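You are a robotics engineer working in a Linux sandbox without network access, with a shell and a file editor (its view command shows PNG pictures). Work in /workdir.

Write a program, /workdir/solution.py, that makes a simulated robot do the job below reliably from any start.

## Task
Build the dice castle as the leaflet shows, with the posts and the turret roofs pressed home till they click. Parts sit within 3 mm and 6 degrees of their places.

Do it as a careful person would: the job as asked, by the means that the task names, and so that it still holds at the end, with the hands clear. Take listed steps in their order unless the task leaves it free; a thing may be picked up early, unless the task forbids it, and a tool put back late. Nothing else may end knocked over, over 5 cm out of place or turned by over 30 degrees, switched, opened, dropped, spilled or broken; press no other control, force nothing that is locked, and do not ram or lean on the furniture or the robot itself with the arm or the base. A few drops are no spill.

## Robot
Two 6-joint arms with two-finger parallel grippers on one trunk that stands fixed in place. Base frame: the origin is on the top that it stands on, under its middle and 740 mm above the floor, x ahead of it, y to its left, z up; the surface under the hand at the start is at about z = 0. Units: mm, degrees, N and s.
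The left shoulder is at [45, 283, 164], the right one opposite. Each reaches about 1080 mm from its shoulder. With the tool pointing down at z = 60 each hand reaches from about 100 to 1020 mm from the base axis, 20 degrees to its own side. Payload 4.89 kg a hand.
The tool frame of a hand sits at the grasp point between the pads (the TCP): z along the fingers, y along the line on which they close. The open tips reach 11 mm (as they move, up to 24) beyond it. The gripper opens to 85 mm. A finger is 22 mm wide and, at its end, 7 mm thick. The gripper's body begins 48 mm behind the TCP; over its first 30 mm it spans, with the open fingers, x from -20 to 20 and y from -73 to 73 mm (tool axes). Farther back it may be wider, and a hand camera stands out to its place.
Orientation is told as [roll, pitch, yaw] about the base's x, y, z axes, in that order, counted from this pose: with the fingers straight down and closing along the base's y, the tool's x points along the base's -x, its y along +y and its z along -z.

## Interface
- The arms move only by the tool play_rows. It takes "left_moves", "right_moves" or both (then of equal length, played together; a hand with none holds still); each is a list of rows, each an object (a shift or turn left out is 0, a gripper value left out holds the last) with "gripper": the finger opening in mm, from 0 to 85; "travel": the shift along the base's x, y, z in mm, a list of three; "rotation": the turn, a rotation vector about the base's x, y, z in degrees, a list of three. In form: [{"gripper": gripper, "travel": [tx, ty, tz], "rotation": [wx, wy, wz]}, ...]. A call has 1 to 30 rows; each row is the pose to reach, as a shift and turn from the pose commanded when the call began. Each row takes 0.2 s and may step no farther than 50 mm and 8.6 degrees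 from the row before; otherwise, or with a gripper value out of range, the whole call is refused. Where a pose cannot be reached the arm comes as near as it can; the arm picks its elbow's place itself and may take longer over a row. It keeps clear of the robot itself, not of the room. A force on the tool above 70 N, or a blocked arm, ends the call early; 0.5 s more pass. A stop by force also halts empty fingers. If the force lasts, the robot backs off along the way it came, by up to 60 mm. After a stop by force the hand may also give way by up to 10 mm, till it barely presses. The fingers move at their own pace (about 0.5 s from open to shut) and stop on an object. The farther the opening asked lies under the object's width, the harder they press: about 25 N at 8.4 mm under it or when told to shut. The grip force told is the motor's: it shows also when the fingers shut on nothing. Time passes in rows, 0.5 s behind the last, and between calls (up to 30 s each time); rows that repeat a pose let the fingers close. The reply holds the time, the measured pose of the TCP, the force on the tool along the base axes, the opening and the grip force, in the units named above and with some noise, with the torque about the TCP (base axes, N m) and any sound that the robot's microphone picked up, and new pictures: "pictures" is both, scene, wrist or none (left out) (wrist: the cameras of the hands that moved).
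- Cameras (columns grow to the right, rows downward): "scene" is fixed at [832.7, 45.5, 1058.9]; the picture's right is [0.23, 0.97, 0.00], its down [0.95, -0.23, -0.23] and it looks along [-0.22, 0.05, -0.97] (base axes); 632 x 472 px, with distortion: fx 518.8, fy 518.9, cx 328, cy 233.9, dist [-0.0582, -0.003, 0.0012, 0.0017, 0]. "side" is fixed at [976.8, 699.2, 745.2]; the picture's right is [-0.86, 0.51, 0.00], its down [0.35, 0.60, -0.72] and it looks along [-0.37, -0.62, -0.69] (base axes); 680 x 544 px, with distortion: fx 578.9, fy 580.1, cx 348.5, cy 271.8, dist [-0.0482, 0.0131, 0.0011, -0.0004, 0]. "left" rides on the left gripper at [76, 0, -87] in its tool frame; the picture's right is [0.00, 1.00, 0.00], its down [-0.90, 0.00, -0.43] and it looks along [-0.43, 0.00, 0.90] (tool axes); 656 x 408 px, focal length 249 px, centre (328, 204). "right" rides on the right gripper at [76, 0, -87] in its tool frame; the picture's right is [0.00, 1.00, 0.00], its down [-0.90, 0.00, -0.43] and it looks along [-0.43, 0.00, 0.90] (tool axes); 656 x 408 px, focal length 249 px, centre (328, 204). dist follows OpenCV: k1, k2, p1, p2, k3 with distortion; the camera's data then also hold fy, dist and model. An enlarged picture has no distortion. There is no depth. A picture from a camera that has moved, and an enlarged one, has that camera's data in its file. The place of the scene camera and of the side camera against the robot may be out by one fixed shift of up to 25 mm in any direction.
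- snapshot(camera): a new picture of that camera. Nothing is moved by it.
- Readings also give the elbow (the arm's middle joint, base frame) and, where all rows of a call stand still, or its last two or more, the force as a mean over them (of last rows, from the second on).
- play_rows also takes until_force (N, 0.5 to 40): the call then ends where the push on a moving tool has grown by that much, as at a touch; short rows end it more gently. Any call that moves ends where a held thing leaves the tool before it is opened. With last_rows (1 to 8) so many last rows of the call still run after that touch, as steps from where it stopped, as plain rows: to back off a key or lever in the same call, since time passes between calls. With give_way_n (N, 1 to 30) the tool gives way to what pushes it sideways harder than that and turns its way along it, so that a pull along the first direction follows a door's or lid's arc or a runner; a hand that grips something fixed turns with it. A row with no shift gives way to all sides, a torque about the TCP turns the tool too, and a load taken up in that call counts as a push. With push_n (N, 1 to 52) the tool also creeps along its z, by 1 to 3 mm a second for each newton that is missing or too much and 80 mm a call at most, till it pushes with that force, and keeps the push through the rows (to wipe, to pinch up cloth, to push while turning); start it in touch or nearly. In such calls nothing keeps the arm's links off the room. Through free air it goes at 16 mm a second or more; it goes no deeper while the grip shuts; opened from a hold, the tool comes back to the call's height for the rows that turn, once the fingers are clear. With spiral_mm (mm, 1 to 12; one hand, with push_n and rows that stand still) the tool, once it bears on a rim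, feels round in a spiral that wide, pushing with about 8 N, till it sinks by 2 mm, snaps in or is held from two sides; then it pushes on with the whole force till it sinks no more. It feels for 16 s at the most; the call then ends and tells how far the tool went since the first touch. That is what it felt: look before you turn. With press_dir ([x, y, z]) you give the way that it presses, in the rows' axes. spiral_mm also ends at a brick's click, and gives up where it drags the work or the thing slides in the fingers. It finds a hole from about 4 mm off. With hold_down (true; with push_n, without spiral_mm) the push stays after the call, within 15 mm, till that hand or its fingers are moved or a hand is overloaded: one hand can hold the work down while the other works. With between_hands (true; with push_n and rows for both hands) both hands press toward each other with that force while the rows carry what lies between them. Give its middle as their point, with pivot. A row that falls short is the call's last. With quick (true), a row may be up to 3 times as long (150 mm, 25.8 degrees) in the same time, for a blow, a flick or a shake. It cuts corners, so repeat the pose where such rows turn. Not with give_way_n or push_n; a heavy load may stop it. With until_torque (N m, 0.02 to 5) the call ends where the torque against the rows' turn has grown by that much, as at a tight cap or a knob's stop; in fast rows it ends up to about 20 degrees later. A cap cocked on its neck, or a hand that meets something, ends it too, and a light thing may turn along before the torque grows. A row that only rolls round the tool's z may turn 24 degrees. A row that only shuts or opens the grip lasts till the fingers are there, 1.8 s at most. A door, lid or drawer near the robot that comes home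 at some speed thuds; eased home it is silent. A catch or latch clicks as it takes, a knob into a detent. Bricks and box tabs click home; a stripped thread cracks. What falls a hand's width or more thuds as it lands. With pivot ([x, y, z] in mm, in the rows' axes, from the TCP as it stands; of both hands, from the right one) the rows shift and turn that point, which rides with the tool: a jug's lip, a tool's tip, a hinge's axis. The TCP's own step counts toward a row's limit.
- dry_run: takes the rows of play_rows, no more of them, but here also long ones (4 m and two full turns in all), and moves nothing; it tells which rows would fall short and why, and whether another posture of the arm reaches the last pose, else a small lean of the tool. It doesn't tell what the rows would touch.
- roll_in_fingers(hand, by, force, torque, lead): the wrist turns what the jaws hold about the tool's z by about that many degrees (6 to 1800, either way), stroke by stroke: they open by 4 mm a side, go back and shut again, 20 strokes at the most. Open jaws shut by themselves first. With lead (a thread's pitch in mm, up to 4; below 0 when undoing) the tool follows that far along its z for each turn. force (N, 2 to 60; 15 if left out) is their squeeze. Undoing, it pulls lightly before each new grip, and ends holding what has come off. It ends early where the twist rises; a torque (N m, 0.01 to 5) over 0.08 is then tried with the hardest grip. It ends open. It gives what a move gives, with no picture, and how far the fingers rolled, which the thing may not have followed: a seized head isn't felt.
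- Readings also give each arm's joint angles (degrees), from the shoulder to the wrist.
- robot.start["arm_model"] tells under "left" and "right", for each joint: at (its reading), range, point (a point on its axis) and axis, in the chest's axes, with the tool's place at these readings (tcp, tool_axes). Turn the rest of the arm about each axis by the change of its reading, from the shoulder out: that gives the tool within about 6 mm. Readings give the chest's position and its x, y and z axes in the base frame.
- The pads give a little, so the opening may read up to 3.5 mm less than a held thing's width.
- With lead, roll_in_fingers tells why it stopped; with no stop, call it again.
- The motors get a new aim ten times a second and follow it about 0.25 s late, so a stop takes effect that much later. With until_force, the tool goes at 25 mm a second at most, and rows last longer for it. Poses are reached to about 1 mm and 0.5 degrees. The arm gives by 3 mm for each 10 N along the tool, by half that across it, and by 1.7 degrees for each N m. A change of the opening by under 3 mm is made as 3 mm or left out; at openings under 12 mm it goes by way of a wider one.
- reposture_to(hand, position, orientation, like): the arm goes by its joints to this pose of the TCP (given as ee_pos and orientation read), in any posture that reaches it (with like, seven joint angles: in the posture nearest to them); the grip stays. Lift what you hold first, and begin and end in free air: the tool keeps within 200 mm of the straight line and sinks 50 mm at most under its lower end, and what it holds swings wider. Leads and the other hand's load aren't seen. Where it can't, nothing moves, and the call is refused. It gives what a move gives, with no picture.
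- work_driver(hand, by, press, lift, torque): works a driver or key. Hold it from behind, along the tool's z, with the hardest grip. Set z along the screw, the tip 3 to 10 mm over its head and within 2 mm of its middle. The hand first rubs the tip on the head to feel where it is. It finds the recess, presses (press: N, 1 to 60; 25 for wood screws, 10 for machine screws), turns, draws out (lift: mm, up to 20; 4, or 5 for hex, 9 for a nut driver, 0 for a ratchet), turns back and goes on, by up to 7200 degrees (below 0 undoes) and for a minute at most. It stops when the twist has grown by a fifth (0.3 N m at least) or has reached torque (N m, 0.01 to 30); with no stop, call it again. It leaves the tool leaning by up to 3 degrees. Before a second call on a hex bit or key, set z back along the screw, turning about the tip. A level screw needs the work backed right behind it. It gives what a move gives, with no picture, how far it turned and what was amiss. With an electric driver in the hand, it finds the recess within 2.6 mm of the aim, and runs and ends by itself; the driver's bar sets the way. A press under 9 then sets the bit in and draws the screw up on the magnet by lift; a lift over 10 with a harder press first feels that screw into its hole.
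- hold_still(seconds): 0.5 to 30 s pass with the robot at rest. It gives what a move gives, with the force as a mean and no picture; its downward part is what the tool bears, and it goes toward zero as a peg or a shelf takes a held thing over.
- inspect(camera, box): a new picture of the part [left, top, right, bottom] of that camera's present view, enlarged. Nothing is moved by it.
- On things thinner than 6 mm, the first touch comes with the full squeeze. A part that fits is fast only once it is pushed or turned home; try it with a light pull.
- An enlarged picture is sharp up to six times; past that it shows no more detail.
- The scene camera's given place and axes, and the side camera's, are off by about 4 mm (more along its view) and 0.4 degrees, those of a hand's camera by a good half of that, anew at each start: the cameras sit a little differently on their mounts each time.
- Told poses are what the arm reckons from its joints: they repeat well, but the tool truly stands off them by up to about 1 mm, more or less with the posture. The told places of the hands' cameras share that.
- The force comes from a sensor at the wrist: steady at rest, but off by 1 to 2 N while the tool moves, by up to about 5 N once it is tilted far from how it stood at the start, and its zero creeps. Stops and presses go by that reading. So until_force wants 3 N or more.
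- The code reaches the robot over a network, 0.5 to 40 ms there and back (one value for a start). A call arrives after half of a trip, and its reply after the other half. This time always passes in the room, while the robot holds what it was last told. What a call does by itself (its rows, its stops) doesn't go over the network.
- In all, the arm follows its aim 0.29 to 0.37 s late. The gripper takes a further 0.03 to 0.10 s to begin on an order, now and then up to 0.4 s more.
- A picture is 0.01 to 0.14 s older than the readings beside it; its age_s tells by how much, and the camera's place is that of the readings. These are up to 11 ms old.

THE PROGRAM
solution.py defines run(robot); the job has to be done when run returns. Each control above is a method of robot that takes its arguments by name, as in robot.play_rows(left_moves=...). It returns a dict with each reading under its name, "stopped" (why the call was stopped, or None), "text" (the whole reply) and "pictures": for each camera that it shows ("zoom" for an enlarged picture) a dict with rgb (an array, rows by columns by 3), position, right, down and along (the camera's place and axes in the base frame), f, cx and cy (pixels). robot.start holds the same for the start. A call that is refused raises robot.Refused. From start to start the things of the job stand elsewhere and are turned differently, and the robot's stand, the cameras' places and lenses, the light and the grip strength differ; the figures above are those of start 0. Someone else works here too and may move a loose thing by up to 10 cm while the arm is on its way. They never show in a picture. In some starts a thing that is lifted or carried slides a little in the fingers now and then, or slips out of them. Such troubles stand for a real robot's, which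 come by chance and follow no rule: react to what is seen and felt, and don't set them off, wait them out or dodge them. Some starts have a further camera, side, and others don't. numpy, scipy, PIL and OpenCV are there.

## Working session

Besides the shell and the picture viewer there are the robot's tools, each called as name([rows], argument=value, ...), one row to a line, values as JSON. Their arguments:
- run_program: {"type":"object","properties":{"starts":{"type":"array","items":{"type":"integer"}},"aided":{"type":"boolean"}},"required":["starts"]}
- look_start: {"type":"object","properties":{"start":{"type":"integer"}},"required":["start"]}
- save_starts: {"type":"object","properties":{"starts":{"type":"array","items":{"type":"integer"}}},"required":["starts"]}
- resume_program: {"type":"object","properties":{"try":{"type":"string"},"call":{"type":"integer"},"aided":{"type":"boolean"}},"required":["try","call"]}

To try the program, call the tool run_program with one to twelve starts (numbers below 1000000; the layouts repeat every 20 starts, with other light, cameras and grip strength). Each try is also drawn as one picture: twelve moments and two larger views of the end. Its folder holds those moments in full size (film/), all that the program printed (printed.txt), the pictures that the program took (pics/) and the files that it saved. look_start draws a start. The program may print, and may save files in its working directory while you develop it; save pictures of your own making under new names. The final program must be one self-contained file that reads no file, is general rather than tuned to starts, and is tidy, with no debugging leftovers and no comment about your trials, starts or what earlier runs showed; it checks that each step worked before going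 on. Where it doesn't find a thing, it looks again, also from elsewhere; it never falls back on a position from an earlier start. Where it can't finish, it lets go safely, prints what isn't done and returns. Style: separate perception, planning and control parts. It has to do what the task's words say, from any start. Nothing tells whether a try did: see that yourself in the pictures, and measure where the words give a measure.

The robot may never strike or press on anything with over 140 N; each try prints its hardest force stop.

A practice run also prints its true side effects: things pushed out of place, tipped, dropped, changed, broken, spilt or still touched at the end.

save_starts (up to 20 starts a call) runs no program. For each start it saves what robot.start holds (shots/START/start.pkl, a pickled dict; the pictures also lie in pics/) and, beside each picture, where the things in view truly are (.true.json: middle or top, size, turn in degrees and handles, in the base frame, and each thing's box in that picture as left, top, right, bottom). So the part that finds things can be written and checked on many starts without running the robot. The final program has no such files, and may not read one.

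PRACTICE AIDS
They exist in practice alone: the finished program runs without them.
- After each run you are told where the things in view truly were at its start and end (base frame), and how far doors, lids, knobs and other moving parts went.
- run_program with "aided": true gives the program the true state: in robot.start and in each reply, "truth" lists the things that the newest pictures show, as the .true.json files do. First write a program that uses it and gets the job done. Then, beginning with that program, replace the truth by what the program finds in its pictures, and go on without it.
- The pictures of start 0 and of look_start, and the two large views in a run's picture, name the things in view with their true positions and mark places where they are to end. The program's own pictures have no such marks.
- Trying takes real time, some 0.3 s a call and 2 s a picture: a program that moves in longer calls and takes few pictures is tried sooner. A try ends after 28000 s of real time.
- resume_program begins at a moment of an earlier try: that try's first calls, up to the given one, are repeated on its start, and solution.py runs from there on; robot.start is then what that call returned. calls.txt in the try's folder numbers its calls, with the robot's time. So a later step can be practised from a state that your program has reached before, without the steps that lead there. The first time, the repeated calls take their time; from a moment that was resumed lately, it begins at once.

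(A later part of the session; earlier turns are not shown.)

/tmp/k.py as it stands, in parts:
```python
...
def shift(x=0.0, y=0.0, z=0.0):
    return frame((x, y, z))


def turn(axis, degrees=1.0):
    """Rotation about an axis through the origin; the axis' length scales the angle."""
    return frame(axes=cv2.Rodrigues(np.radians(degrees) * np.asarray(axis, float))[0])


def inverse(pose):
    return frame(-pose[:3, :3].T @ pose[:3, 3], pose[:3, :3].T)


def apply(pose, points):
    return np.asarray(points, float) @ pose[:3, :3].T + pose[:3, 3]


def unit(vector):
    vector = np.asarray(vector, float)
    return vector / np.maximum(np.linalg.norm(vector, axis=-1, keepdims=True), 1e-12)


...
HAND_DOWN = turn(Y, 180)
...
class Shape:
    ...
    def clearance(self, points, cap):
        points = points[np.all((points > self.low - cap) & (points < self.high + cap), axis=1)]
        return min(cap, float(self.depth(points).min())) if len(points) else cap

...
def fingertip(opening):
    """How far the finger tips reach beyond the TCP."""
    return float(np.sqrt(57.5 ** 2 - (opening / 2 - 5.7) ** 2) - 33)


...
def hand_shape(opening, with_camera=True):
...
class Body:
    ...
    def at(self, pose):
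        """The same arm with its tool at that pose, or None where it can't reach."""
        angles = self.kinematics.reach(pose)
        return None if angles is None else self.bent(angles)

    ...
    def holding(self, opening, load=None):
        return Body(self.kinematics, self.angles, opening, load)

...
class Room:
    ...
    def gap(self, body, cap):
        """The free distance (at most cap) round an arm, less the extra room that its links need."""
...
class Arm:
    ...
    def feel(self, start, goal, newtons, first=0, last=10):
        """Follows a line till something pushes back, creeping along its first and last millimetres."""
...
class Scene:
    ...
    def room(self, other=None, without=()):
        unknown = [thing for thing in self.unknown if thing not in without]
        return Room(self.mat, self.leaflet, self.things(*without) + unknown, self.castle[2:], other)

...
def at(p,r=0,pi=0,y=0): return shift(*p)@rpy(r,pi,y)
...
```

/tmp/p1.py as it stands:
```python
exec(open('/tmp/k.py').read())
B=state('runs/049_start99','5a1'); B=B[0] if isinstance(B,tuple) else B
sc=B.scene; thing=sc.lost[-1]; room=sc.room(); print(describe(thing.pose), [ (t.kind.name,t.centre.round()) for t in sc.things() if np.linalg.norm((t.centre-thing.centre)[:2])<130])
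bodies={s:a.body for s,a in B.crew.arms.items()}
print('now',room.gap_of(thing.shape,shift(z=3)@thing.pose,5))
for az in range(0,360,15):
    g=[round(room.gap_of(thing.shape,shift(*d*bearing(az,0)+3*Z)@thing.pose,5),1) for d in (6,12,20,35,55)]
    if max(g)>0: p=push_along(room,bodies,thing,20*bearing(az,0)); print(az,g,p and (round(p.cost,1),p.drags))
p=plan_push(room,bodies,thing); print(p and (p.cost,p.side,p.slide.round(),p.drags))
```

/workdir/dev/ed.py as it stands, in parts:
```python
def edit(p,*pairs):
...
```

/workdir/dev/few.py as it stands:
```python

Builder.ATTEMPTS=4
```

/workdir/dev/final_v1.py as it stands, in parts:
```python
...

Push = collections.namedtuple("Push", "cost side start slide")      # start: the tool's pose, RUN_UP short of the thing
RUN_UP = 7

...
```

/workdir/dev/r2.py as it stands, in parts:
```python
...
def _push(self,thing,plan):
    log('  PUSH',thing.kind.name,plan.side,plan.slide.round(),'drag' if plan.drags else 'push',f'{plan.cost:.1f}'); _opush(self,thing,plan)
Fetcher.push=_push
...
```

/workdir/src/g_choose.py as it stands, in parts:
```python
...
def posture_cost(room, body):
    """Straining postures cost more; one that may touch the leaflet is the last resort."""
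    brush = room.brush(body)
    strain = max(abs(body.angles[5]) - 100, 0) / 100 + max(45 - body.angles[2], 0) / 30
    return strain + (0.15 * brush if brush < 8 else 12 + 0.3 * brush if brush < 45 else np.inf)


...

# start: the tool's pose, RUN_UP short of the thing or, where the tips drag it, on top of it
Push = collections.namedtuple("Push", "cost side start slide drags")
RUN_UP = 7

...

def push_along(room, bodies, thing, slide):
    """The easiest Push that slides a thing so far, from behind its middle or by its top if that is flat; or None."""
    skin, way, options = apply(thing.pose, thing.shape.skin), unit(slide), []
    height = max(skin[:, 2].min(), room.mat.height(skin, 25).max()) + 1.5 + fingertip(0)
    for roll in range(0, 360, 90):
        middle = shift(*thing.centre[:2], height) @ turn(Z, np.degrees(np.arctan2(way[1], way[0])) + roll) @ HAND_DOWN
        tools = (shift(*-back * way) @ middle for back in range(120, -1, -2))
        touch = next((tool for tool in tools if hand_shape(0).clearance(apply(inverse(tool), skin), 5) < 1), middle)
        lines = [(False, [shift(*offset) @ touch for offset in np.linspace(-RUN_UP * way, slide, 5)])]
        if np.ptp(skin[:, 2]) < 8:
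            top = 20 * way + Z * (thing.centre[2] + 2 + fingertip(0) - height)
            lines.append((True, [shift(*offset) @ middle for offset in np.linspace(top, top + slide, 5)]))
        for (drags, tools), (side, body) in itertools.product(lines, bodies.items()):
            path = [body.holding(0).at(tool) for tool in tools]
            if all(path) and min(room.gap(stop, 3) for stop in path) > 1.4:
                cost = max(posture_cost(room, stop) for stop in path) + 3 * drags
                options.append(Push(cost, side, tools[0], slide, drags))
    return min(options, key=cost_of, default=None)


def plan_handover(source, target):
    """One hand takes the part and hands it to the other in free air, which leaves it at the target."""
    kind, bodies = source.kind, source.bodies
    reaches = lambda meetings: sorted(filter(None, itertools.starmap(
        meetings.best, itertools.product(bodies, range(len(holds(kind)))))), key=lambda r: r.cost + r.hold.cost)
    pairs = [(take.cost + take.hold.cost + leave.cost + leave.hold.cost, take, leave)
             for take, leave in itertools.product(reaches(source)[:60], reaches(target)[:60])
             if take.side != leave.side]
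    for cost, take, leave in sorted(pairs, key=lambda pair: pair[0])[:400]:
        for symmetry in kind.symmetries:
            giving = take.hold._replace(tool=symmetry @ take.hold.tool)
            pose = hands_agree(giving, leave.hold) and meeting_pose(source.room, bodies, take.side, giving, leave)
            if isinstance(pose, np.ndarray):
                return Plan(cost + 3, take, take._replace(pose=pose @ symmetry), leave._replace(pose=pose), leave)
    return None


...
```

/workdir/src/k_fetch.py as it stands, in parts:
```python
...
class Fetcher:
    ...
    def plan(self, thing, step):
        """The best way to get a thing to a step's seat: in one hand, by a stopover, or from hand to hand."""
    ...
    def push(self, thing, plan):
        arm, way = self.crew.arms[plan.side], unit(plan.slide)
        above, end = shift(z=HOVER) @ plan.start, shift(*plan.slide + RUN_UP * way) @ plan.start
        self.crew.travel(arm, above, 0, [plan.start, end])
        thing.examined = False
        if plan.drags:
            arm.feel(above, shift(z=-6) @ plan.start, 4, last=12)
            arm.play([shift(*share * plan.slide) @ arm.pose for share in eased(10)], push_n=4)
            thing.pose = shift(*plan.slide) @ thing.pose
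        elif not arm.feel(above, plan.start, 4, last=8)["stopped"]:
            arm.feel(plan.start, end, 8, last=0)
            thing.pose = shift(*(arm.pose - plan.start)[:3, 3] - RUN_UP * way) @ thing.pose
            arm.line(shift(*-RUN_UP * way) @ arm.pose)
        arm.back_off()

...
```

```bash
cd /workdir; grep -E "PRINT|plan |grip |TOUCH|push_n|PUSH|clicks|flipped|search " runs/050_start99/log.txt | grep -v saved | head -40 | cut -c1-190
```

```text
[   14]   search plain wall 3 views -> [531.1 354.5   9.1] rpy[14.4 89.2 69.5] tilt 89 s0.89 truth-model [ 0.3 -0.5 -1.7] tilt 90 turn None (2s)
[   26]   search plain wall 3 views -> [531.2 354.8   8.6] rpy[14.  89.3 69.1] tilt 89 s0.81 truth-model [ 0.1 -0.8 -1.2] tilt 90 turn None (2s)
[   30]   plan plain wall [531.2 354.8   8.6] rpy[14.  89.3 69.1] truth-model [ 0.1 -0.8 -1.2] tilt 90 turn None NONE
[   31]   PUSH plain wall left [ -0. -35.   0.] drag 5.1
[   38]   #508 t1099.5 l {'until_force': 4} pos[560.6, 375.1, 33.0] F[-0.3, -0.3, 1.8] w0.0 stopped in row 12 (left hand): TOUCH 
[   41]   #509 t1102.5 l {'push_n': 4} pos[560.8, 340.9, 32.8] F[-0.1, 3.0, 3.5] w0.0  
[   54]   search plain wall 3 views -> [530.9 352.7   9.3] rpy[ 87.5  89.5 142.8] tilt 90 s0.82 truth-model [ 0.6  0.2 -1.3] tilt 90 turn None (3s)
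[   67]   search plain wall 3 views -> [531.3 353.4   8.8] rpy[ 9.8 89.8 65.1] tilt 90 s0.81 truth-model [ 0.2 -0.5 -1. ] tilt 90 turn None (2s)
[   70]   plan plain wall [531.3 353.4   8.8] rpy[ 9.8 89.8 65.1] truth-model [ 0.2 -0.5 -1. ] tilt 90 turn None NONE
[   71]   PUSH plain wall left [ -0. -35.   0.] drag 5.0
[   78]   #526 t1159.3 l {'until_force': 4} pos[560.1, 374.3, 33.2] F[0.1, 0.2, 1.1] w0.0 stopped in row 12 (left hand): TOUCH 
[   81]   #527 t1162.3 l {'push_n': 4} pos[560.8, 340.2, 33.0] F[0.8, 2.8, 2.0] w0.0  
[   94]   search plain wall 3 views -> [531.  351.9   9.2] rpy[-96.3  89.6 -41.2] tilt 90 s0.83 truth-model [ 0.4  0.1 -1.2] tilt 90 turn None (3s)
[  107]   search plain wall 3 views -> [531.4 351.9   9.2] rpy[106.4  89.5 161.7] tilt 90 s0.79 truth-model [ 0.1  0.1 -1.1] tilt 90 turn None (3s)
[  110]   plan plain wall [531.4 351.9   9.2] rpy[106.4  89.5 161.7] truth-model [ 0.1  0.1 -1.1] tilt 90 turn None NONE
[  111]   PUSH plain wall left [ -0. -35.   0.] drag 5.1
[  117]   #543 t1217.8 l {'until_force': 4} pos[559.7, 373.2, 33.2] F[0.1, 1.0, 1.7] w0.0 stopped in row 11 (left hand): TOUCH 
[  120]   #544 t1220.9 l {'push_n': 4} pos[560.1, 338.8, 33.0] F[0.3, 3.1, 5.5] w0.0  
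[  148]   search plain wall 3 views -> [531.3 349.9   9. ] rpy[ 98.2  89.  153.8] tilt 90 s0.67 truth-model [-0.5  0.8 -0.9] tilt 90 turn None (19s)
[  164]   search plain wall 3 views -> [530.6 350.2   9. ] rpy[-66.7  89.5 -11. ] tilt 90 s0.80 truth-model [ 0.2  0.5 -1.2] tilt 90 turn None (2s)
[  167]   plan plain wall [530.6 350.2   9. ] rpy[-66.7  89.5 -11. ] truth-model [ 0.2  0.5 -1.2] tilt 90 turn None NONE
[  167]   PUSH plain wall left [ -0. -55.   0.] drag 5.4
[  175]   #561 t1291.1 l {'until_force': 4} pos[557.8, 371.7, 32.9] F[0.2, 0.6, 0.4] w0.0 stopped in row 12 (left hand): TOUCH 
[  178]   #562 t1294.1 l {'push_n': 4} pos[557.8, 316.3, 29.9] F[0.4, 1.2, -0.4] w0.0  
[  190]   search plain wall 3 views -> [531.2 349.1   9.1] rpy[ 91.8  89.4 147.5] tilt 90 s0.74 truth-model [-0.4  0.6 -1. ] tilt 90 turn None (2s)
[  201]   search plain wall 3 views -> [531.1 349.8   8.7] rpy[-92.5  89.4 -36.8] tilt 90 s0.79 truth-model [-0.3 -0.1 -0.7] tilt 90 turn None (3s)
[  204]   plan plain wall [531.1 349.8   8.7] rpy[-92.5  89.4 -36.8] truth-model [-0.3 -0.1 -0.7] tilt 90 turn None NONE
[  205]   PUSH plain wall left [ -0. -55.   0.] drag 5.3
[  210]   #578 t1343.5 l {'until_force': 4} pos[559.7, 371.6, 33.2] F[-0.3, 0.9, 0.4] w0.0 stopped in row 12 (left hand): TOUCH 
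[  213]   #579 t1346.5 l {'push_n': 4} pos[559.2, 316.7, 30.2] F[-0.5, 1.3, 0.3] w0.0  
[  213] PRINT Setback: the plain wall doesn't come to lie as wanted
[  236]   search plain wall 3 views -> [530.9 348.8   9.2] rpy[-89.6  88.9 -34.1] tilt 90 s0.82 truth-model [-0.2 -0.  -1.2] tilt 90 turn None (14s)
[  250]   search plain wall 3 views -> [531.3 349.4   8.6] rpy[-5.2 89.3 50.4] tilt 89 s0.82 truth-model [-0.6 -0.6 -1.3] tilt 90 turn None (2s)
[  253]   plan plain wall [531.3 349.4   8.6] rpy[-5.2 89.3 50.4] truth-model [-0.6 -0.6 -1.3] tilt 90 turn None NONE
[  253]   PUSH plain wall left [ -0. -35.   0.] drag 5.1
[  260]   #596 t1411.6 l {'until_force': 4} pos[559.6, 370.4, 33.0] F[0.3, 0.6, 1.0] w0.0 stopped in row 12 (left hand): TOUCH 
[  263]   #597 t1414.7 l {'push_n': 4} pos[560.0, 335.8, 32.9] F[0.1, 2.1, 2.3] w0.0  
[  275]   search plain wall 3 views -> [531.  347.4   9.1] rpy[-80.5  89.9 -24.7] tilt 90 s0.77 truth-model [-0.1  0.3 -1.1] tilt 90 turn None (2s)
[  289]   search plain wall 3 views -> [531.6 347.7   8.9] rpy[-39.2  89.8  16.7] tilt 90 s0.81 truth-model [-0.6 -0.1 -1.1] tilt 90 turn None (2s)
[  293]   plan plain wall [531.6 347.7   8.9] rpy[-39.2  89.8  16.7] truth-model [-0.6 -0.1 -1.1] tilt 90 turn None NONE
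```

```bash
cd /workdir; cat > /tmp/e.py <<'E'
exec(open('/workdir/dev/ed.py').read())
edit('g_choose.py',
(('# start: the tool\'s pose, RUN_UP short of the thing or','RUN_UP = 7'),
'''Push = collections.namedtuple("Push", "cost side start slide")      # start: the tool's pose, RUN_UP short of the thing
'''),
(('def push_along(','def plan_handover'),
'''def push_along(room, bodies, thing, slide):
    """The easiest Push, aimed as near to a thing's middle as there is room, that slides it so far; or None."""
    skin, way = apply(thing.pose, thing.shape.skin), unit(slide)
    height = max(skin[:, 2].min(), room.mat.height(skin, 25).max()) + 1.5 + fingertip(0)
    across, heading = np.cross(Z, way), np.degrees(np.arctan2(way[1], way[0]))
    for share in (0, 0.15, -0.15, 0.3, -0.3):
        aim, options = thing.centre + share * np.ptp(skin @ across) * across, []
        for roll in range(0, 360, 90):
            middle = shift(*aim[:2], height) @ turn(Z, heading + roll) @ HAND_DOWN
            tools = (shift(*-back * way) @ middle for back in range(120, -1, -2))
            is_clear = lambda tool: hand_shape(0).clearance(apply(inverse(tool), skin), 5) >= 1
            touch = next(itertools.dropwhile(is_clear, tools), middle)
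            tools = [shift(*offset) @ touch for offset in np.linspace(-RUN_UP * way, slide, 5)]
            for side, body in bodies.items():
                path = [body.holding(0).at(tool) for tool in tools]
                if all(path) and all(room.gap(stop, 3) > 1.4 for stop in path):
                    cost = max(posture_cost(room, stop) for stop in path) + 15 * abs(share)
                    options.append(Push(cost, side, tools[0], slide))
        if options:
            return min(options, key=cost_of)
    return None


'''))
edit('k_fetch.py',
(("        if plan.drags:\n","""            arm.feel(plan.start, end, 8, last=0)"""),
"""        if not arm.feel(above, plan.start, 4, last=8)["stopped"]:
"""))
E
python3 /tmp/e.py; sed -i "s/,'drag' if plan.drags else 'push'//" dev/r2.py; sh dev/build.sh; sed -i 's/,p.drags)/,)/' /tmp/p1.py; time python3 /tmp/p1.py | tail -5;  printf '\nBuilder.ATTEMPTS=2\n' > dev/few.py; sh dev/mk.sh dev/trace.py dev/r2.py dev/few.py
```

```text
45 [-1.3, -0.9, 0.5, -0.6, -1.4] (2.2,)
270 [1.1, 1.6, 1.8, 2.8, 2.0] (4.5,)
285 [1.0, 0.9, -0.6, -0.4, -0.2] None
300 [0.2, -0.7, -0.6, -0.5, -0.2] None
(np.float64(6.648447979580151), 'left', array([ -0., -35.,   0.]))
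real	0m6.802s
user	0m6.494s
sys	0m0.340s
```

resume_program(try="044_start99", call=490, aided=true)

```text
start 99: the program ran to its end; ended at 1641 s after 191 calls; force stops 0; side effects: none; picture: runs/051_start99/film.png
truly, at the start (base frame, mm): dice ramp middle [595.0, -181.0, 26.0], turned 57.0 degrees; battlement ring middle [594.0, -67.0, 19.0], turned 0.0 degrees; gate wall middle [501.0, 275.0, 56.0], turned 90.0 degrees; plain wall middle [501.0, 375.0, 56.0], turned 90.0 degrees; window wall middle [530.0, 459.0, 62.0], turned -180.0 degrees; window wall middle [530.0, 519.0, 62.0], turned -180.0 degrees; orange baffle middle [634.0, 275.0, 46.0], turned 90.0 degrees; yellow baffle middle [631.0, 385.0, 58.0], turned 90.0 degrees; banner middle [730.0, 285.0, 44.0], turned 90.0 degrees; banner middle [730.0, 385.0, 44.0], turned 90.0 degrees; corner post middle [500.0, 5.0, 71.0], turned 90.0 degrees; corner post middle [500.0, -60.0, 71.0], turned 90.0 degrees; corner post middle [500.0, -125.0, 71.0], turned 90.0 degrees; corner post middle [500.0, -190.0, 71.0], turned 90.0 degrees; turret roof middle [671.0, -158.0, 14.0], turned 62.0 degrees; turret roof middle [444.0, -102.0, 8.0], turned 52.0 degrees
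truly, at the end (base frame, mm): dice ramp middle [585.0, 135.0, 29.0], turned 90.0 degrees; battlement ring middle [595.0, -68.0, 19.0], turned 0.0 degrees; gate wall middle [503.0, 275.0, 56.0], turned 90.0 degrees; plain wall middle [561.0, 393.0, 8.0], turned 146.0 degrees; window wall middle [530.0, 463.0, 61.0], turned -180.0 degrees; window wall middle [530.0, 517.0, 61.0], turned -180.0 degrees; orange baffle middle [634.0, 275.0, 46.0], turned 90.0 degrees; yellow baffle middle [631.0, 385.0, 58.0], turned 90.0 degrees; banner middle [730.0, 285.0, 44.0], turned 90.0 degrees; banner middle [730.0, 385.0, 44.0], turned 90.0 degrees; corner post middle [548.0, 171.0, 75.0], turned 90.0 degrees; corner post middle [620.0, 171.0, 77.0], turned 90.0 degrees; corner post middle [548.0, 99.0, 75.0], turned -90.0 degrees; corner post middle [620.0, 99.0, 75.0], turned 90.0 degrees; turret roof middle [671.0, -158.0, 14.0], turned 62.0 degrees; turret roof middle [444.0, -102.0, 8.0], turned 55.0 degrees
GAVE UP ["5:plain wall doesn't come to lie as wanted", "5:plain wall doesn't come to lie as wanted"]
```

```bash
cd /workdir; grep -E "PRINT|plan |grip |TOUCH|push_n|PUSH|clicks|flipped" runs/051_start99/log.txt | grep -v saved | head -32 | cut -c1-170
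```

```text
[   35]   plan plain wall [531.2 354.8   8.5] rpy[ 6.6 89.3 61.8] truth-model [ 0.2 -0.8 -1.1] tilt 90 turn None NONE
[   36]   PUSH plain wall left [ -0. -35.   0.] 6.6
[   79]   plan plain wall [531.4 354.6   9.1] rpy[ 92.6  89.6 147.8] truth-model [ 0.  -0.7 -1.1] tilt 90 turn None NONE
[   81]   PUSH plain wall left [ -0. -35.   0.] 4.2
[  123]   plan plain wall [531.2 354.3   8.8] rpy[ 97.2  89.5 152.3] truth-model [ 0.3 -0.4 -0.8] tilt 90 turn None NONE
[  125]   PUSH plain wall left [ -0. -35.   0.] 6.4
[  132]   #547 t1223.8 l {'until_force': 8} pos[528.1, 418.1, 33.2] F[0.4, 0.1, 2.1] w0.0 stopped in row 3 (left hand): TOUCH 
[  150]   plan plain wall [533.3 352.7   9.1] rpy[ 88.1  88.6 143.7] truth-model [-0.5  0.  -1.1] tilt 90 turn None NONE
[  152]   PUSH plain wall left [ -0. -35.   0.] 6.7
[  191]   plan plain wall [533.  352.7   9.3] rpy[ 79.7  89.7 135.6] truth-model [ 0.  -0.1 -1.4] tilt 90 turn None NONE
[  192]   PUSH plain wall left [ -0. -35.   0.] 4.2
[  204] PRINT Setback: the plain wall doesn't come to lie as wanted
[  233]   plan plain wall [532.9 352.4   9.1] rpy[111.8  89.5 167.7] truth-model [ 0.   0.2 -0.9] tilt 90 turn None NONE
[  235]   PUSH plain wall left [ -0. -35.   0.] 6.6
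[  275]   plan plain wall [532.7 352.    8.9] rpy[ 60.2  89.6 116. ] truth-model [ 0.2  0.6 -1.1] tilt 90 turn None NONE
[  277]   PUSH plain wall left [ -0. -35.   0.] 6.6
[  311]   plan plain wall [532.9 352.5   9. ] rpy[-96.3  89.5 -40.4] truth-model [ 0.1  0.1 -0.9] tilt 90 turn None NONE
[  313]   PUSH plain wall left [ -0. -35.   0.] 4.3
[  347]   plan plain wall [533.7 352.2   8.6] rpy[ 49.6  89.2 105.7] truth-model [-0.6 -0.6 -1.1] tilt 90 turn None NONE
[  348]   PUSH plain wall left [ -0. -35.   0.] 6.8
[  384]   plan plain wall [533.2 352.3   8.8] rpy[-13.2  89.8  42.9] truth-model [-0.1 -0.8 -1. ] tilt 90 turn None NONE
[  386]   PUSH plain wall left [ -0. -35.   0.] 4.4
[  396] PRINT Setback: the plain wall doesn't come to lie as wanted
[  396] PRINT Not done: plain wall, gate wall, window wall, window wall, orange baffle, yellow baffle, ring, roof, roof, roof, roof, banner, banner
```

```bash
cd /workdir; ls; ls src dev; wc -l src/*.py; cat dev/upto.txt; cat dev/resume.txt; cat dev/mk.sh; cat dev/r2.py; awk 'length>120{print FILENAME": "FNR": "length}' src/*.py
```

```text
__pycache__
dev
m1.png
m2.png
pics
runs
shots
solution.py
src
start0
tools_montage.py
dev:
build.sh
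bycall.py
data.py
dbg.py
dbg2.py
drop.py
drops.txt
e1.py
e2.py
e3.py
e4.py
ed.py
exp.py
few.py
final_v1.py
flip.py
hooks.py
kin.py
kitp.py
leaflets.pkl
lg.sh
lib0.py
lib1.py
mk.sh
probe.py
px.py
r1.py
r2.py
r3.py
r4.py
r5.py
r6.py
r7.py
r8.py
r9.py
rect.py
resume.txt
shapefit.py
trace.py
upto.txt
x1.py
x1.txt

src:
a_geometry.py
b_shapes.py
c_kit.py
d_fit.py
e_find.py
f_plan.py
g_choose.py
h_control.py
i_job.py
j_survey.py
k_fetch.py
l_fit.py
m_build.py
    89 src/a_geometry.py
   122 src/b_shapes.py
   178 src/c_kit.py
   284 src/d_fit.py
   397 src/e_find.py
   311 src/f_plan.py
   286 src/g_choose.py
   232 src/h_control.py
   164 src/i_job.py
   184 src/j_survey.py
   177 src/k_fetch.py
   175 src/l_fit.py
   123 src/m_build.py
  2722 total
6
/workdir/runs/044_start99/state_5a4.pkl
cd /workdir; cat src/*.py dev/hooks.py "$@" > solution.py; python3 -m py_compile solution.py && rm -rf __pycache__

_print=print
_SET=[]
_B=[None]
def print(*a,**k):
    if 'file' in k: return _print(*a,**k)
    log('PRINT',*a)
    if str(a[0]).startswith('Setback'):
        _SET.append(f'{len(_B[0].scene.castle)-1 if _B[0].scene else "S"}:'+a[0][9:].replace('the ','').replace(" isn't where it was",' lost')[:50])
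        log('   at',' < '.join(f.name for f in traceback.extract_tb(sys.exc_info()[2])[::-1]) if sys.exc_info()[2] else '')
_omount=Builder.mount
def _mount(self,attempt,step):
    if attempt: save_state(self,f'{len(self.scene.castle)-1}a{attempt}')
    _omount(self,attempt,step)
Builder.mount=_mount
_oplan=Fetcher.plan
def _plan(self,thing,step):
    p=_oplan(self,thing,step)
    lean=lambda r: f"{r.side[0]}{angle_between((r.pose@r.hold.tool)[:3,2],-Z):.0f}"
    log('  plan',thing.kind.name,describe(thing.pose),truth_near(thing),f"{p.cost:.1f} {lean(p.take)}w{p.take.hold.width}{'>>' if p.give else '_' if p.stopover is not None else '>'}{lean(p.leave)}" if p else 'NONE')
    return p
Fetcher.plan=_plan
_ofo=Search.find_one
def _find_one(self,kind):
    t=time.time(); s=_ofo(self,kind)
    log('  search',kind.name,len(self.views),'views ->',s and f"{describe(s.thing.pose)} tilt {angle_between(s.thing.pose[:3,2],Z):.0f} s{s.support:.2f} {truth_near(s.thing)}",f'({time.time()-t:.0f}s)')
    if _SET:
        _PIC[0]+=1; dump((self.views,self.corner,self.far_corner,self.cell,self.known,self.mat,{kind:1},_TRUTH[0]),f'search{_PIC[0]:03d}.pkl'); log('   saved search',_PIC[0])
    return s
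Search.find_one=_find_one
def run(robot):
    B,resumed=builder_for(robot); _B[0]=B
    try:
        if not resumed:
            B.persist(lambda attempt: B.surveyor.first_survey()); save_state(B,0)
        for step in B.steps_left:
            n=len(B.scene.castle)-1
            if n>=int(open('/workdir/dev/upto.txt').read()): return _print('stopped at',n,_SET)
            log('STEP',n,step.kind.name)
            B.fit(step)
            log('  ',truth_near(B.scene.castle[-1]),'clicks',B.crew.link.clicks)
            save_state(B,n+1)
        B.fitter.silent=0; B.persist(B.secure); B.persist(B.clear_hands)
        _print('BUILT clicks',B.crew.link.clicks,_SET)
    except Setback:
        B.give_up(); _print('GAVE UP',_SET)
    except Exception:
        log(traceback.format_exc()); _print('CRASH',traceback.format_exc()[-300:],_SET)
_ogrip=Arm.grip
def _grip(self,opening):
    w=_ogrip(self,opening); log(f'    grip {opening:.0f} -> {w} F{self.reading("wrist_force")} z{self.pose[2,3]:.1f} gf{self.reading("gripper_force")}'); return w
Arm.grip=_grip
_opush=Fetcher.push
def _push(self,thing,plan):
    log('  PUSH',thing.kind.name,plan.side,plan.slide.round(),f'{plan.cost:.1f}'); _opush(self,thing,plan)
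Fetcher.push=_push
_osl=Fitter.castle_views
def _sl(self,arms,step,part):
    V=_osl(self,arms,step,part)
    if step.kind is PLAIN: log('  wall flipped?',[(int(np.sign(apply(inverse(part.pose),v.camera[:3,3])[0])),bool(is_wall_flipped(Fit([part],spread(2,2),V,self.crew.scene.things()).pose,[v],self.crew.scene.things()))) for v in V])
    return V
Fitter.castle_views=_sl
src/e_find.py: 173: 121
```

```bash
cd /workdir; echo 18 > dev/upto.txt; sh dev/mk.sh dev/trace.py dev/r2.py; cat src/a_geometry.py src/b_shapes.py src/c_kit.py; cat dev/hooks.py | head -60
```

```text
"""Builds the dice castle with two arms and their hand cameras.

Parts of this file: geometry, the kit's shapes, perception, planning, control, the job.
Poses are 4x4 matrices in the robot's base frame; units are mm, degrees, N and s.
"""
import collections
import functools
import itertools

import cv2
import numpy as np
from scipy import ndimage
from scipy.linalg import block_diag
from scipy.optimize import least_squares, linear_sum_assignment
from scipy.spatial import ConvexHull, cKDTree
from scipy.spatial.distance import cdist
from scipy.spatial.transform import Rotation


# ======================================================================================
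# Geometry
# ======================================================================================

X, Y, Z = np.eye(3)


def frame(position=(0, 0, 0), axes=None):
    pose = np.eye(4)
    pose[:3, 3] = position
    if axes is not None:
        pose[:3, :3] = axes
    return pose


def shift(x=0.0, y=0.0, z=0.0):
    return frame((x, y, z))


def turn(axis, degrees=1.0):
    """Rotation about an axis through the origin; the axis' length scales the angle."""
    return frame(axes=cv2.Rodrigues(np.radians(degrees) * np.asarray(axis, float))[0])


def inverse(pose):
    return frame(-pose[:3, :3].T @ pose[:3, 3], pose[:3, :3].T)


def apply(pose, points):
    return np.asarray(points, float) @ pose[:3, :3].T + pose[:3, 3]


def unit(vector):
    vector = np.asarray(vector, float)
    return vector / np.maximum(np.linalg.norm(vector, axis=-1, keepdims=True), 1e-12)


def turn_between(start, end):
    """Rotation vector (degrees, base axes) that takes one pose's axes to another's."""
    return Rotation.from_matrix(end[:3, :3] @ start[:3, :3].T).as_rotvec(degrees=True)


def angle_between(a, b):
    return float(np.degrees(np.arccos(np.clip(unit(a) @ unit(b), -1, 1))))


def gap_between(a, b):
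    """Distance and angle between two poses."""
    return float(np.linalg.norm(a[:3, 3] - b[:3, 3])), float(np.linalg.norm(turn_between(a, b)))


def blend(start, end, share):
    pose = turn(turn_between(start, end), share) @ start
    pose[:3, 3] = start[:3, 3] + share * (end[:3, 3] - start[:3, 3])
    return pose


def align(source, target):
    """The smallest rotation that takes one direction to another."""
    axis = np.cross(source, target)
    if np.linalg.norm(axis) < 1e-9:
        axis = np.cross(source, X if abs(unit(source)[0]) < 0.9 else Y)
    return turn(unit(axis), angle_between(source, target))


def bearing(azimuth, elevation):
    return apply(turn(Z, azimuth) @ turn(Y, -elevation), X)


HAND_DOWN = turn(Y, 180)


# ======================================================================================
# Shapes: unions of convex solids
# ======================================================================================

class Solid:
    """A convex piece of one colour."""

    def __init__(self, points, paint):
        hull = ConvexHull(points)
        self.paint = paint
        self.points, self.triangles = hull.points, hull.simplices
        self.vertices = hull.points[hull.vertices]
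        self.planes = np.unique(np.round(hull.equations, 5), axis=0)
        self.edges = []
        for i, (corners, neighbours) in enumerate(zip(hull.simplices, hull.neighbors)):
            for k, j in enumerate(neighbours):
                normals = hull.equations[[i, j], :3]
                if j > i and normals[0] @ normals[1] < 0.9999:
                    self.edges.append((*hull.points[np.delete(corners, k)], *normals))


def box(xs, ys, zs, paint="grey"):
    return Solid(np.array(list(itertools.product(xs, ys, zs)), float), paint)


def slab(outline, ys, paint):
    """An outline of (x, z) points drawn out along y."""
    return Solid(np.array([(x, y, z) for x, z in outline for y in ys], float), paint)


def circle(radius, x=0.0, y=0.0, z=0.0, sides=32):
    angle = np.arange(sides) * 2 * np.pi / sides
    return np.column_stack([x + radius * np.cos(angle), y + radius * np.sin(angle), np.full(sides, z)])


def square(half, x=0.0, y=0.0, z=0.0):
    return np.array([(x + i * half, y + j * half, z) for i, j in ((1, 1), (-1, 1), (-1, -1), (1, -1))])


def lathe(profile, paint="grey", x=0.0, y=0.0, sides=32):
    """A round solid from (radius, z) points."""
    return Solid(np.vstack([circle(radius, x, y, z, sides) for radius, z in profile]), paint)


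Edges = collections.namedtuple("Edges", "point along left right inward rounded paint")


class Shape:
    """A thing's solids, the outlines of its holes, and points sampled on its edges and skin."""

    EDGE_STEP = 1.5

    def __init__(self, solids, holes=(), skin_step=4.0):
        self.solids = solids
        self.vertices = np.vstack([solid.vertices for solid in solids])
        self.low, self.high = self.vertices.min(axis=0), self.vertices.max(axis=0)
        self.centre = (self.low + self.high) / 2
        self.radius = float(np.linalg.norm(self.vertices - self.centre, axis=1).max())
        self.planes = np.vstack([solid.planes for solid in solids])
        self.first_plane = np.cumsum([0] + [len(solid.planes) for solid in solids[:-1]])
        self.holes, self.skin_step = holes, skin_step

    def depth(self, points):
        """How far points lie outside (above 0) or inside (below 0); never more than the true distance."""
        heights = points @ self.planes[:, :3].T + self.planes[:, 3]
        return np.maximum.reduceat(heights, self.first_plane, axis=-1).min(axis=-1)

    def clearance(self, points, cap):
        points = points[np.all((points > self.low - cap) & (points < self.high + cap), axis=1)]
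        return min(cap, float(self.depth(points).min())) if len(points) else cap

    def edges(self):
        lines = [(*edge, -unit(edge[2] + edge[3]), solid.paint) for solid in self.solids for edge in solid.edges]
        for loop in self.holes:
            lines += [(a, b, Z, -Z, unit((a + b) / 2 - loop.mean(axis=0)), self.solids[0].paint)
                      for a, b in zip(loop, np.roll(loop, 1, axis=0))]
        rows, paints, carried = [], [], 0.0
        for a, b, left, right, inward, paint in lines:
            carried += np.linalg.norm(b - a) / self.EDGE_STEP
            count, carried = int(carried), carried % 1
            for share in (np.arange(count) + 0.5) / max(count, 1):
                rows.append((a + share * (b - a), unit(b - a), left, right, inward))
                paints.append(paint)
        point, along, left, right, inward = np.array(rows).transpose(1, 0, 2)
        rounded = np.sum(left * right, axis=1) > np.cos(np.radians(13))
        # An edge of one solid is no edge of the whole where other solids bury it or run flush with it.
        angle = (np.arange(36) + 0.27) * np.pi / 18
        ring = (np.cos(angle)[:, None, None] * inward + np.sin(angle)[:, None, None] * np.cross(along, inward))
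        filled = sum(self.depth(point + 0.1 * probe) < 0 for probe in ring)
        is_hole = np.sum(left * right, axis=1) < -0.999
        keep = is_hole | np.where(rounded, filled < 20, (np.abs(filled - 18) > 1) & (filled < 35))
        return Edges(*(values[keep] for values in (point, along, left, right, inward, rounded, np.array(paints))))

    def skin(self):
        points = [self.vertices]
        for solid in self.solids:
            for corners in solid.points[solid.triangles]:
                steps = int(np.ptp(corners, axis=0).max() / self.skin_step * 1.5) + 1
                i, j = np.triu_indices(steps + 1)
                points.append(np.column_stack([i, j - i, steps - j]) @ corners / steps)
        points = np.vstack(points)
        return points[np.unique(np.round(points / self.skin_step), axis=0, return_index=True)[1]]

    def hides(self, points, eye):
        """Which points (in the shape's frame) the shape covers, seen from the eye."""
        hidden = np.zeros(len(points), bool)
        rays = eye - points
        share = np.clip(np.sum((self.centre - points) * rays, axis=1) / np.sum(rays * rays, axis=1), 0, 1)
        near = np.linalg.norm(points + share[:, None] * rays - self.centre, axis=1) < self.radius + 1
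        if near.any():
            normals = self.planes[:, :3].T.astype(np.float32)
            height = points[near].astype(np.float32) @ normals + (self.planes[:, 3] + 0.06).astype(np.float32)
            rate = rays[near].astype(np.float32) @ normals
            reach = -height / np.where(np.abs(rate) < 1e-6, np.float32(1e-6), rate)
            enter = np.maximum.reduceat(np.where(rate <= -1e-6, reach, 0), self.first_plane, axis=1)
            leave = np.minimum.reduceat(np.where(rate > -1e-6, reach, 1), self.first_plane, axis=1)
            hidden[near] = np.any(np.maximum(enter, 0) < np.minimum(leave, 1), axis=1)
        return hidden


# ======================================================================================
# The kit: its parts, where the leaflet puts them, and how each can be held
# ======================================================================================
# A part's origin is the point that comes to rest on its seat; z is up, x is toward the tray.

CORNERS = [(-36, -36), (-36, 36), (36, -36), (36, 36)]
SOCKETS = [(132.3, -47, 12), (132.3, 47, 12)]
BASE_HEIGHT, POCKET_DEPTH, MAT_THICKNESS = 14, 10, 6
POST_HEIGHT, LOW_WALL, HIGH_WALL, TURRET_HEIGHT, STAND_HEIGHT = 112, 100, 111, 18, 62
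LEAFLET_WIDTH, LEAFLET_LENGTH, LEAFLET_LEAN, LEAFLET_FOOT = 420, 300, 60, 7


def base_shape():
    heights = (-BASE_HEIGHT, 9.8)
    solids = [box((-50, 50), (-52, 52), (-BASE_HEIGHT, 0)), box((132.3, 137), (-52, 52), heights),
              box((50, 137), (-52, 52), (-BASE_HEIGHT, -9), "felt")]
    for x, y, z in SOCKETS:
        solids += [box((50, 137), (y, np.sign(y) * 52), heights), lathe([(9, -BASE_HEIGHT), (9, z)], x=x, y=y)]
    return Shape(solids, [square(25.5)] + [square(5.2, *at) for at in CORNERS] + [circle(3.3, *at) for at in SOCKETS])


def post_shape():
    solids = [box((-4, 4), (-4, 4), (0, POST_HEIGHT)),
              Solid(np.vstack([square(5), square(5, z=-8.5), square(4, z=-10)]), "grey"),
              lathe([(3.7, POST_HEIGHT), (3.7, 114.5), (1.6, 120)])]
    grooves = ((2, 0), (2, POST_HEIGHT - 3.5), (2.9, POST_HEIGHT))
    rib = np.array([(x, y, z) for groove, z in grooves for x in (groove, 8) for y in (groove, 8)])
    return Shape(solids + [Solid(rib * (i, j, 1), "grey") for i in (-1, 1) for j in (-1, 1)])


def wall_shape(height, gate=0, prints=()):
    def sheet(left, right, foot, top):
        outline = [(x, z) for x in (-1.5, 1.5) for z in (foot or 2, top)] + [(x, foot) for x in (-0.5, 0.5)]
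        return slab(outline, (left, right), "pale")
    legs = [sheet(side * 20, side * 31.5, 0, gate) for side in (-1, 1)] if gate else []
    marks = [Solid(np.array([(x, side * y, z) for x in (-1.7, 1.7) for side in (-1, 1) for y, z in outline]), paint)
             for paint, outline in prints]
    return Shape([sheet(-31.5, 31.5, gate, height)] + legs + marks)


def baffle_shape(drop, paint):
    outlines = [[(-5, 0), (5, 0), (5, 11), (-5, 11)],
                [(-5, 0), (-2, 0), (-2, -10), (-4.2, -12.6), (-5, -12.6)],
                [(2, 0), (5, 0), (5, -drop - 3.3), (2, -drop - 1.9)],
                [(5, -drop), (5, -drop - 3.3), (38, -drop - 15.4), (38, -drop - 18.7)]]
    return Shape([slab(outline, (-27, 27), paint) for outline in outlines])


def ring_shape():
    solids = []
    for x, y in CORNERS:
        solids += [lathe([(11, 0), (11, TURRET_HEIGHT)], x=x, y=y),
                   lathe([(3.3, TURRET_HEIGHT), (3.3, 23), (2, 25)], x=x, y=y)]
    pieces = [((-36, 36), (0, 12))] + [((middle - 4, middle + 4), (12, 18)) for middle in (-16, 0, 16)]
    for across, (along, heights) in itertools.product(((-43, -34), (34, 43)), pieces):
        solids += [box(along, across, heights), box(across, along, heights)]
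    return Shape(solids)


def roof_shape():
    return Shape([lathe([(11.5, 0), (11.5, 10)], "red"), lathe([(12.5, 10), (1.3, 33.2)], "red")], [circle(3.8)])


def banner_shape():
    flag = [(x, y, z) for x in (-2.5, 2.5) for y, z in ((0, 28), (9.6, 35.7), (-9.6, 35.7), (9.6, 60), (-9.6, 60))]
    return Shape([lathe([(3, 0), (3, -10.8), (1.6, -12)], "yellow"), lathe([(2, 14.2), (2, 64)], "yellow"),
                  lathe([(5.6, 0), (6.5, 0.8), (6.5, 13.3), (5.6, 14.2)], "yellow"), Solid(np.array(flag), "blue")])


def on_leaflet(across, up):
    """Points of the leaflet's leaning board, from the table under the middle of its lower edge."""
    lean = np.radians(LEAFLET_LEAN)
    return np.multiply.outer(across, Y) + np.multiply.outer(up, (-np.cos(lean), 0, np.sin(lean))) + LEAFLET_FOOT * Z


def leaflet_shape(with_stand=False):
    """The board alone, or a wedge that holds it together with its stand."""
    corners = on_leaflet(np.array([-0.5, -0.5, 0.5, 0.5]) * LEAFLET_WIDTH, np.array([0, 1, 0, 1]) * LEAFLET_LENGTH)
    stand = box((-225, 12), (-222, 222), (0, 8)).vertices if with_stand else corners - 3 * X
    return Shape([Solid(np.vstack([corners, stand]), "paper")], skin_step=8)


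# Where a part can be held: the middle between the pads, the line on which they close, the part's width there,
# the best direction for the fingers to point in, and how far the tips may reach beyond the middle (best first).
# Tips that stop short of the middle are for a thing that lies flat: they then feel for what it lies on.
Grip = collections.namedtuple("Grip", "middle closing width pointing depths")


class Kind:
    """A sort of thing.

    lies: the directions that can point down when it lies loose; turns: how many turns about z leave it the same;
    grips: best first; holder: what it may stand in; sways: whether it leans in there; rights: the lean from which
    it rights itself when let go.
    """

    def __init__(self, name, shape, lies, turns=1, grips=(), holder=None, sways=False, rights=0):
        self.name, self.shape, self.turns, self.grips = name, shape, turns, grips
        self.paint, self.holder = shape.solids[0].paint, holder and Shape([holder])
        self.rests = [(align(unit(down), -Z), shape) for down in lies]
        if holder:
            self.rests.append((np.eye(4), Shape(shape.solids + [holder], shape.holes)))
        self.sways, self.rights = sways, rights
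        self.is_slender, self.is_round = bool(holder) and len(lies) == 1, turns > 4
        self.symmetries = [turn(Z, 360 * i / turns) for i in range(turns)]


def wall_kind(name, height, **features):
    grips = [Grip((0, 0, height - 10), X, 3, -Z, (10,)), *(Grip((0, 0, z), Y, 63, X, (8, -1)) for z in (45, 25, 65)),
             *(Grip((0, 21.5, z), X, 3, -Y, (10,)) for z in (50, 14, height - 14)),
             *(Grip((0, 0, z), Y, 63, X, (-1,)) for z in (35, 55, 75))]
    return Kind(name, wall_shape(height, **features), [X], 2, grips, box((-5, 5), (-36, 36), (0, 16), "pale"), True)


def baffle_kind(paint, drop):
    grips = [Grip((0, 0, 3), X, 10, -Z, (8,)), Grip((8, 0, -drop), Y, 54, -X, (6, 0)),
             Grip((28, 0, -drop - 12.4), unit((0.42, 0, 0.91)), 3, unit((-0.91, 0, 0.42)), (6,))]
    lies = [(-np.sin(angle), 0, -np.cos(angle)) for angle in np.radians([30, 45, 60, 74, 90, 180, 210, 235])]
    return Kind(paint + " baffle", baffle_shape(drop, paint), lies + [Y, -Y], 1, grips, STAND_PLATE)


STAND_PLATE = box((-1.5, 1.5), (-31.5, 31.5), (-STAND_HEIGHT, 0), "pale")
STAND = Kind("stand", Shape([STAND_PLATE]), [-Z], 2)
LEAFLET, LEAFLET_WEDGE = Kind("leaflet", leaflet_shape(), [-Z]), leaflet_shape(with_stand=True)
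BASE = Kind("base", base_shape(), [-Z])
RAMP = Kind("ramp", Shape([slab([(25, 0), (25, 11), (-20, 40), (-25, 40), (-25, 0)], (-25, 25), "brown")]),
            [-Z, -X, Y, -Y, (29, 0, 45)], 1,
            [Grip((-8, 0, 22), Y, 50, -Z, (8, 3)), Grip((0, 0, 8), X, 50, -Z, (5,)),
             Grip((-20, 0, 20), Z, 40, X, (4,))])
POST = Kind("post", post_shape(), [X], 4, [Grip((0, 0, z), Y, 16, -Z, (12, 5, 0)) for z in (100, 65, 30)],
            box((-10, 10), (-10, 10), (-10, 0), "pale"))
GATE = wall_kind("gate wall", LOW_WALL, gate=36,
                 prints=[("blue", [(0, 54.5), (9, 66), (9, 83)]), ("grey", [(22, 36), (22, 42.5)])])
PLAIN = wall_kind("plain wall", LOW_WALL)
WINDOW = wall_kind("window wall", HIGH_WALL, prints=[("grey", [(6.5, 57), (6.5, 82), (4.6, 86.5), (0, 88.5)])])
ORANGE, YELLOW = baffle_kind("orange", 35.4), baffle_kind("yellow", 11.6)
RING = Kind("ring", ring_shape(), [-Z, Z], 4, [Grip((38.5, 0, 10), X, 9, -Z, (7,))])
ROOF = Kind("roof", roof_shape(), [-Z, (23.2, 0, 11.2)], 24, [Grip((0, 0, 10), Y, 25, -Z, (7, 4, 2))], rights=28)
BANNER = Kind("banner", banner_shape(), [X], 2,
              [Grip((0, 0, 54), X, 5, -Z, (11,)), Grip((0, 0, 9), Y, 13, X, (5, 1)), Grip((0, 0, 50), Y, 20, X, (3,))],
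              lathe([(9, -12), (9, 0)], "pale"))
# Turned end for end, these two look much the same.
FLIPS = {POST: shift(z=POST_HEIGHT) @ turn(X, 180), PLAIN: shift(z=LOW_WALL) @ turn(X, 180)}


class Thing:
    holder = None       # the Thing that it stands in
    examined = False    # whether it has been looked at from close by
    placed = False      # whether a hand has put it where it lies
    unseen = 0          # in a hand: how often it wasn't found where it should sit in the fingers

    def __init__(self, kind, pose, shape=None):
        self.kind, self.pose, self.shape = kind, pose, shape or kind.shape

    @property
    def centre(self):
        return apply(self.pose, self.shape.centre)

    def __iter__(self):
        return iter((self.shape, self.pose))


# A part's seat in the base's frame, the kind of part that guides it there, how far it slides down from its first
# contact, and whether it clicks home.
Step = collections.namedtuple("Step", "kind seat guide travel clicks", defaults=(False,))
STEPS = [
    Step(RAMP, shift(z=-POCKET_DEPTH), BASE, POCKET_DEPTH),
    *(Step(POST, shift(x, y), BASE, 10, True) for x, y in CORNERS),
    Step(PLAIN, shift(-36), POST, 120), Step(GATE, shift(36), POST, 120),
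    *(Step(WINDOW, shift(y=y) @ turn(Z, 90), POST, 120) for y in (-36, 36)),
    Step(ORANGE, shift(35.7, 0, LOW_WALL) @ turn(Z, 180), POST, 74),
    Step(YELLOW, shift(-35.7, 0, LOW_WALL), POST, 50),
    Step(RING, shift(z=POST_HEIGHT), POST, 8),
    *(Step(ROOF, shift(x, y, POST_HEIGHT + TURRET_HEIGHT), RING, 7, True) for x, y in CORNERS),
    *(Step(BANNER, shift(*socket), BASE, 12) for socket in SOCKETS),
]

import pickle, time, sys, os, json
sys.path.insert(0,'/workdir')
_T0=time.time()
_LOG=open('log.txt','a')
def log(*a):
    print(f"[{time.time()-_T0:5.0f}]",*a,file=_LOG,flush=True)
_NAMED={}
for _n,_v in list(globals().items()):
    if isinstance(_v,Kind):
        _NAMED[_n]=_v; _NAMED[_n+'.shape']=_v.shape
        if _v.holder: _NAMED[_n+'.holder']=_v.holder; _NAMED[_n+'.standing']=_v.rests[-1][1]
_NAMED['LEAFLET_WEDGE']=LEAFLET_WEDGE
_IDS={id(v):k for k,v in _NAMED.items()}
_CLASSES={n:v for n,v in list(globals().items()) if isinstance(v,type) and v.__module__==Thing.__module__}
class _P(pickle.Pickler):
    def persistent_id(self,o):
        if isinstance(o,type) and _CLASSES.get(o.__name__) is o: return 'class:'+o.__name__
        if type(o).__name__=='Link': return 'link'
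        return _IDS.get(id(o))
    def reducer_override(self,o):
        if type(o) is View:
            return object.__new__,(View,),{**{k:v for k,v in o.__dict__.items() if k not in('entries','open_pixels')},'_slopes':{}}
        if type(o) is Shape:
            return object.__new__,(Shape,),{k:v for k,v in o.__dict__.items() if k not in('edges','skin')}
        return NotImplemented
class _U(pickle.Unpickler):
    link=None
    def persistent_load(self,k):
        if k=='link': return self.link
        return _CLASSES[k[6:]] if k.startswith('class:') else _NAMED[k]
def dump(o,p):
    with open(p,'wb') as f: _P(f).dump(o)
def load(p,link=None):
    u=_U(open(p,'rb')); u.link=link; return u.load()
cv2.setNumThreads(1)
```

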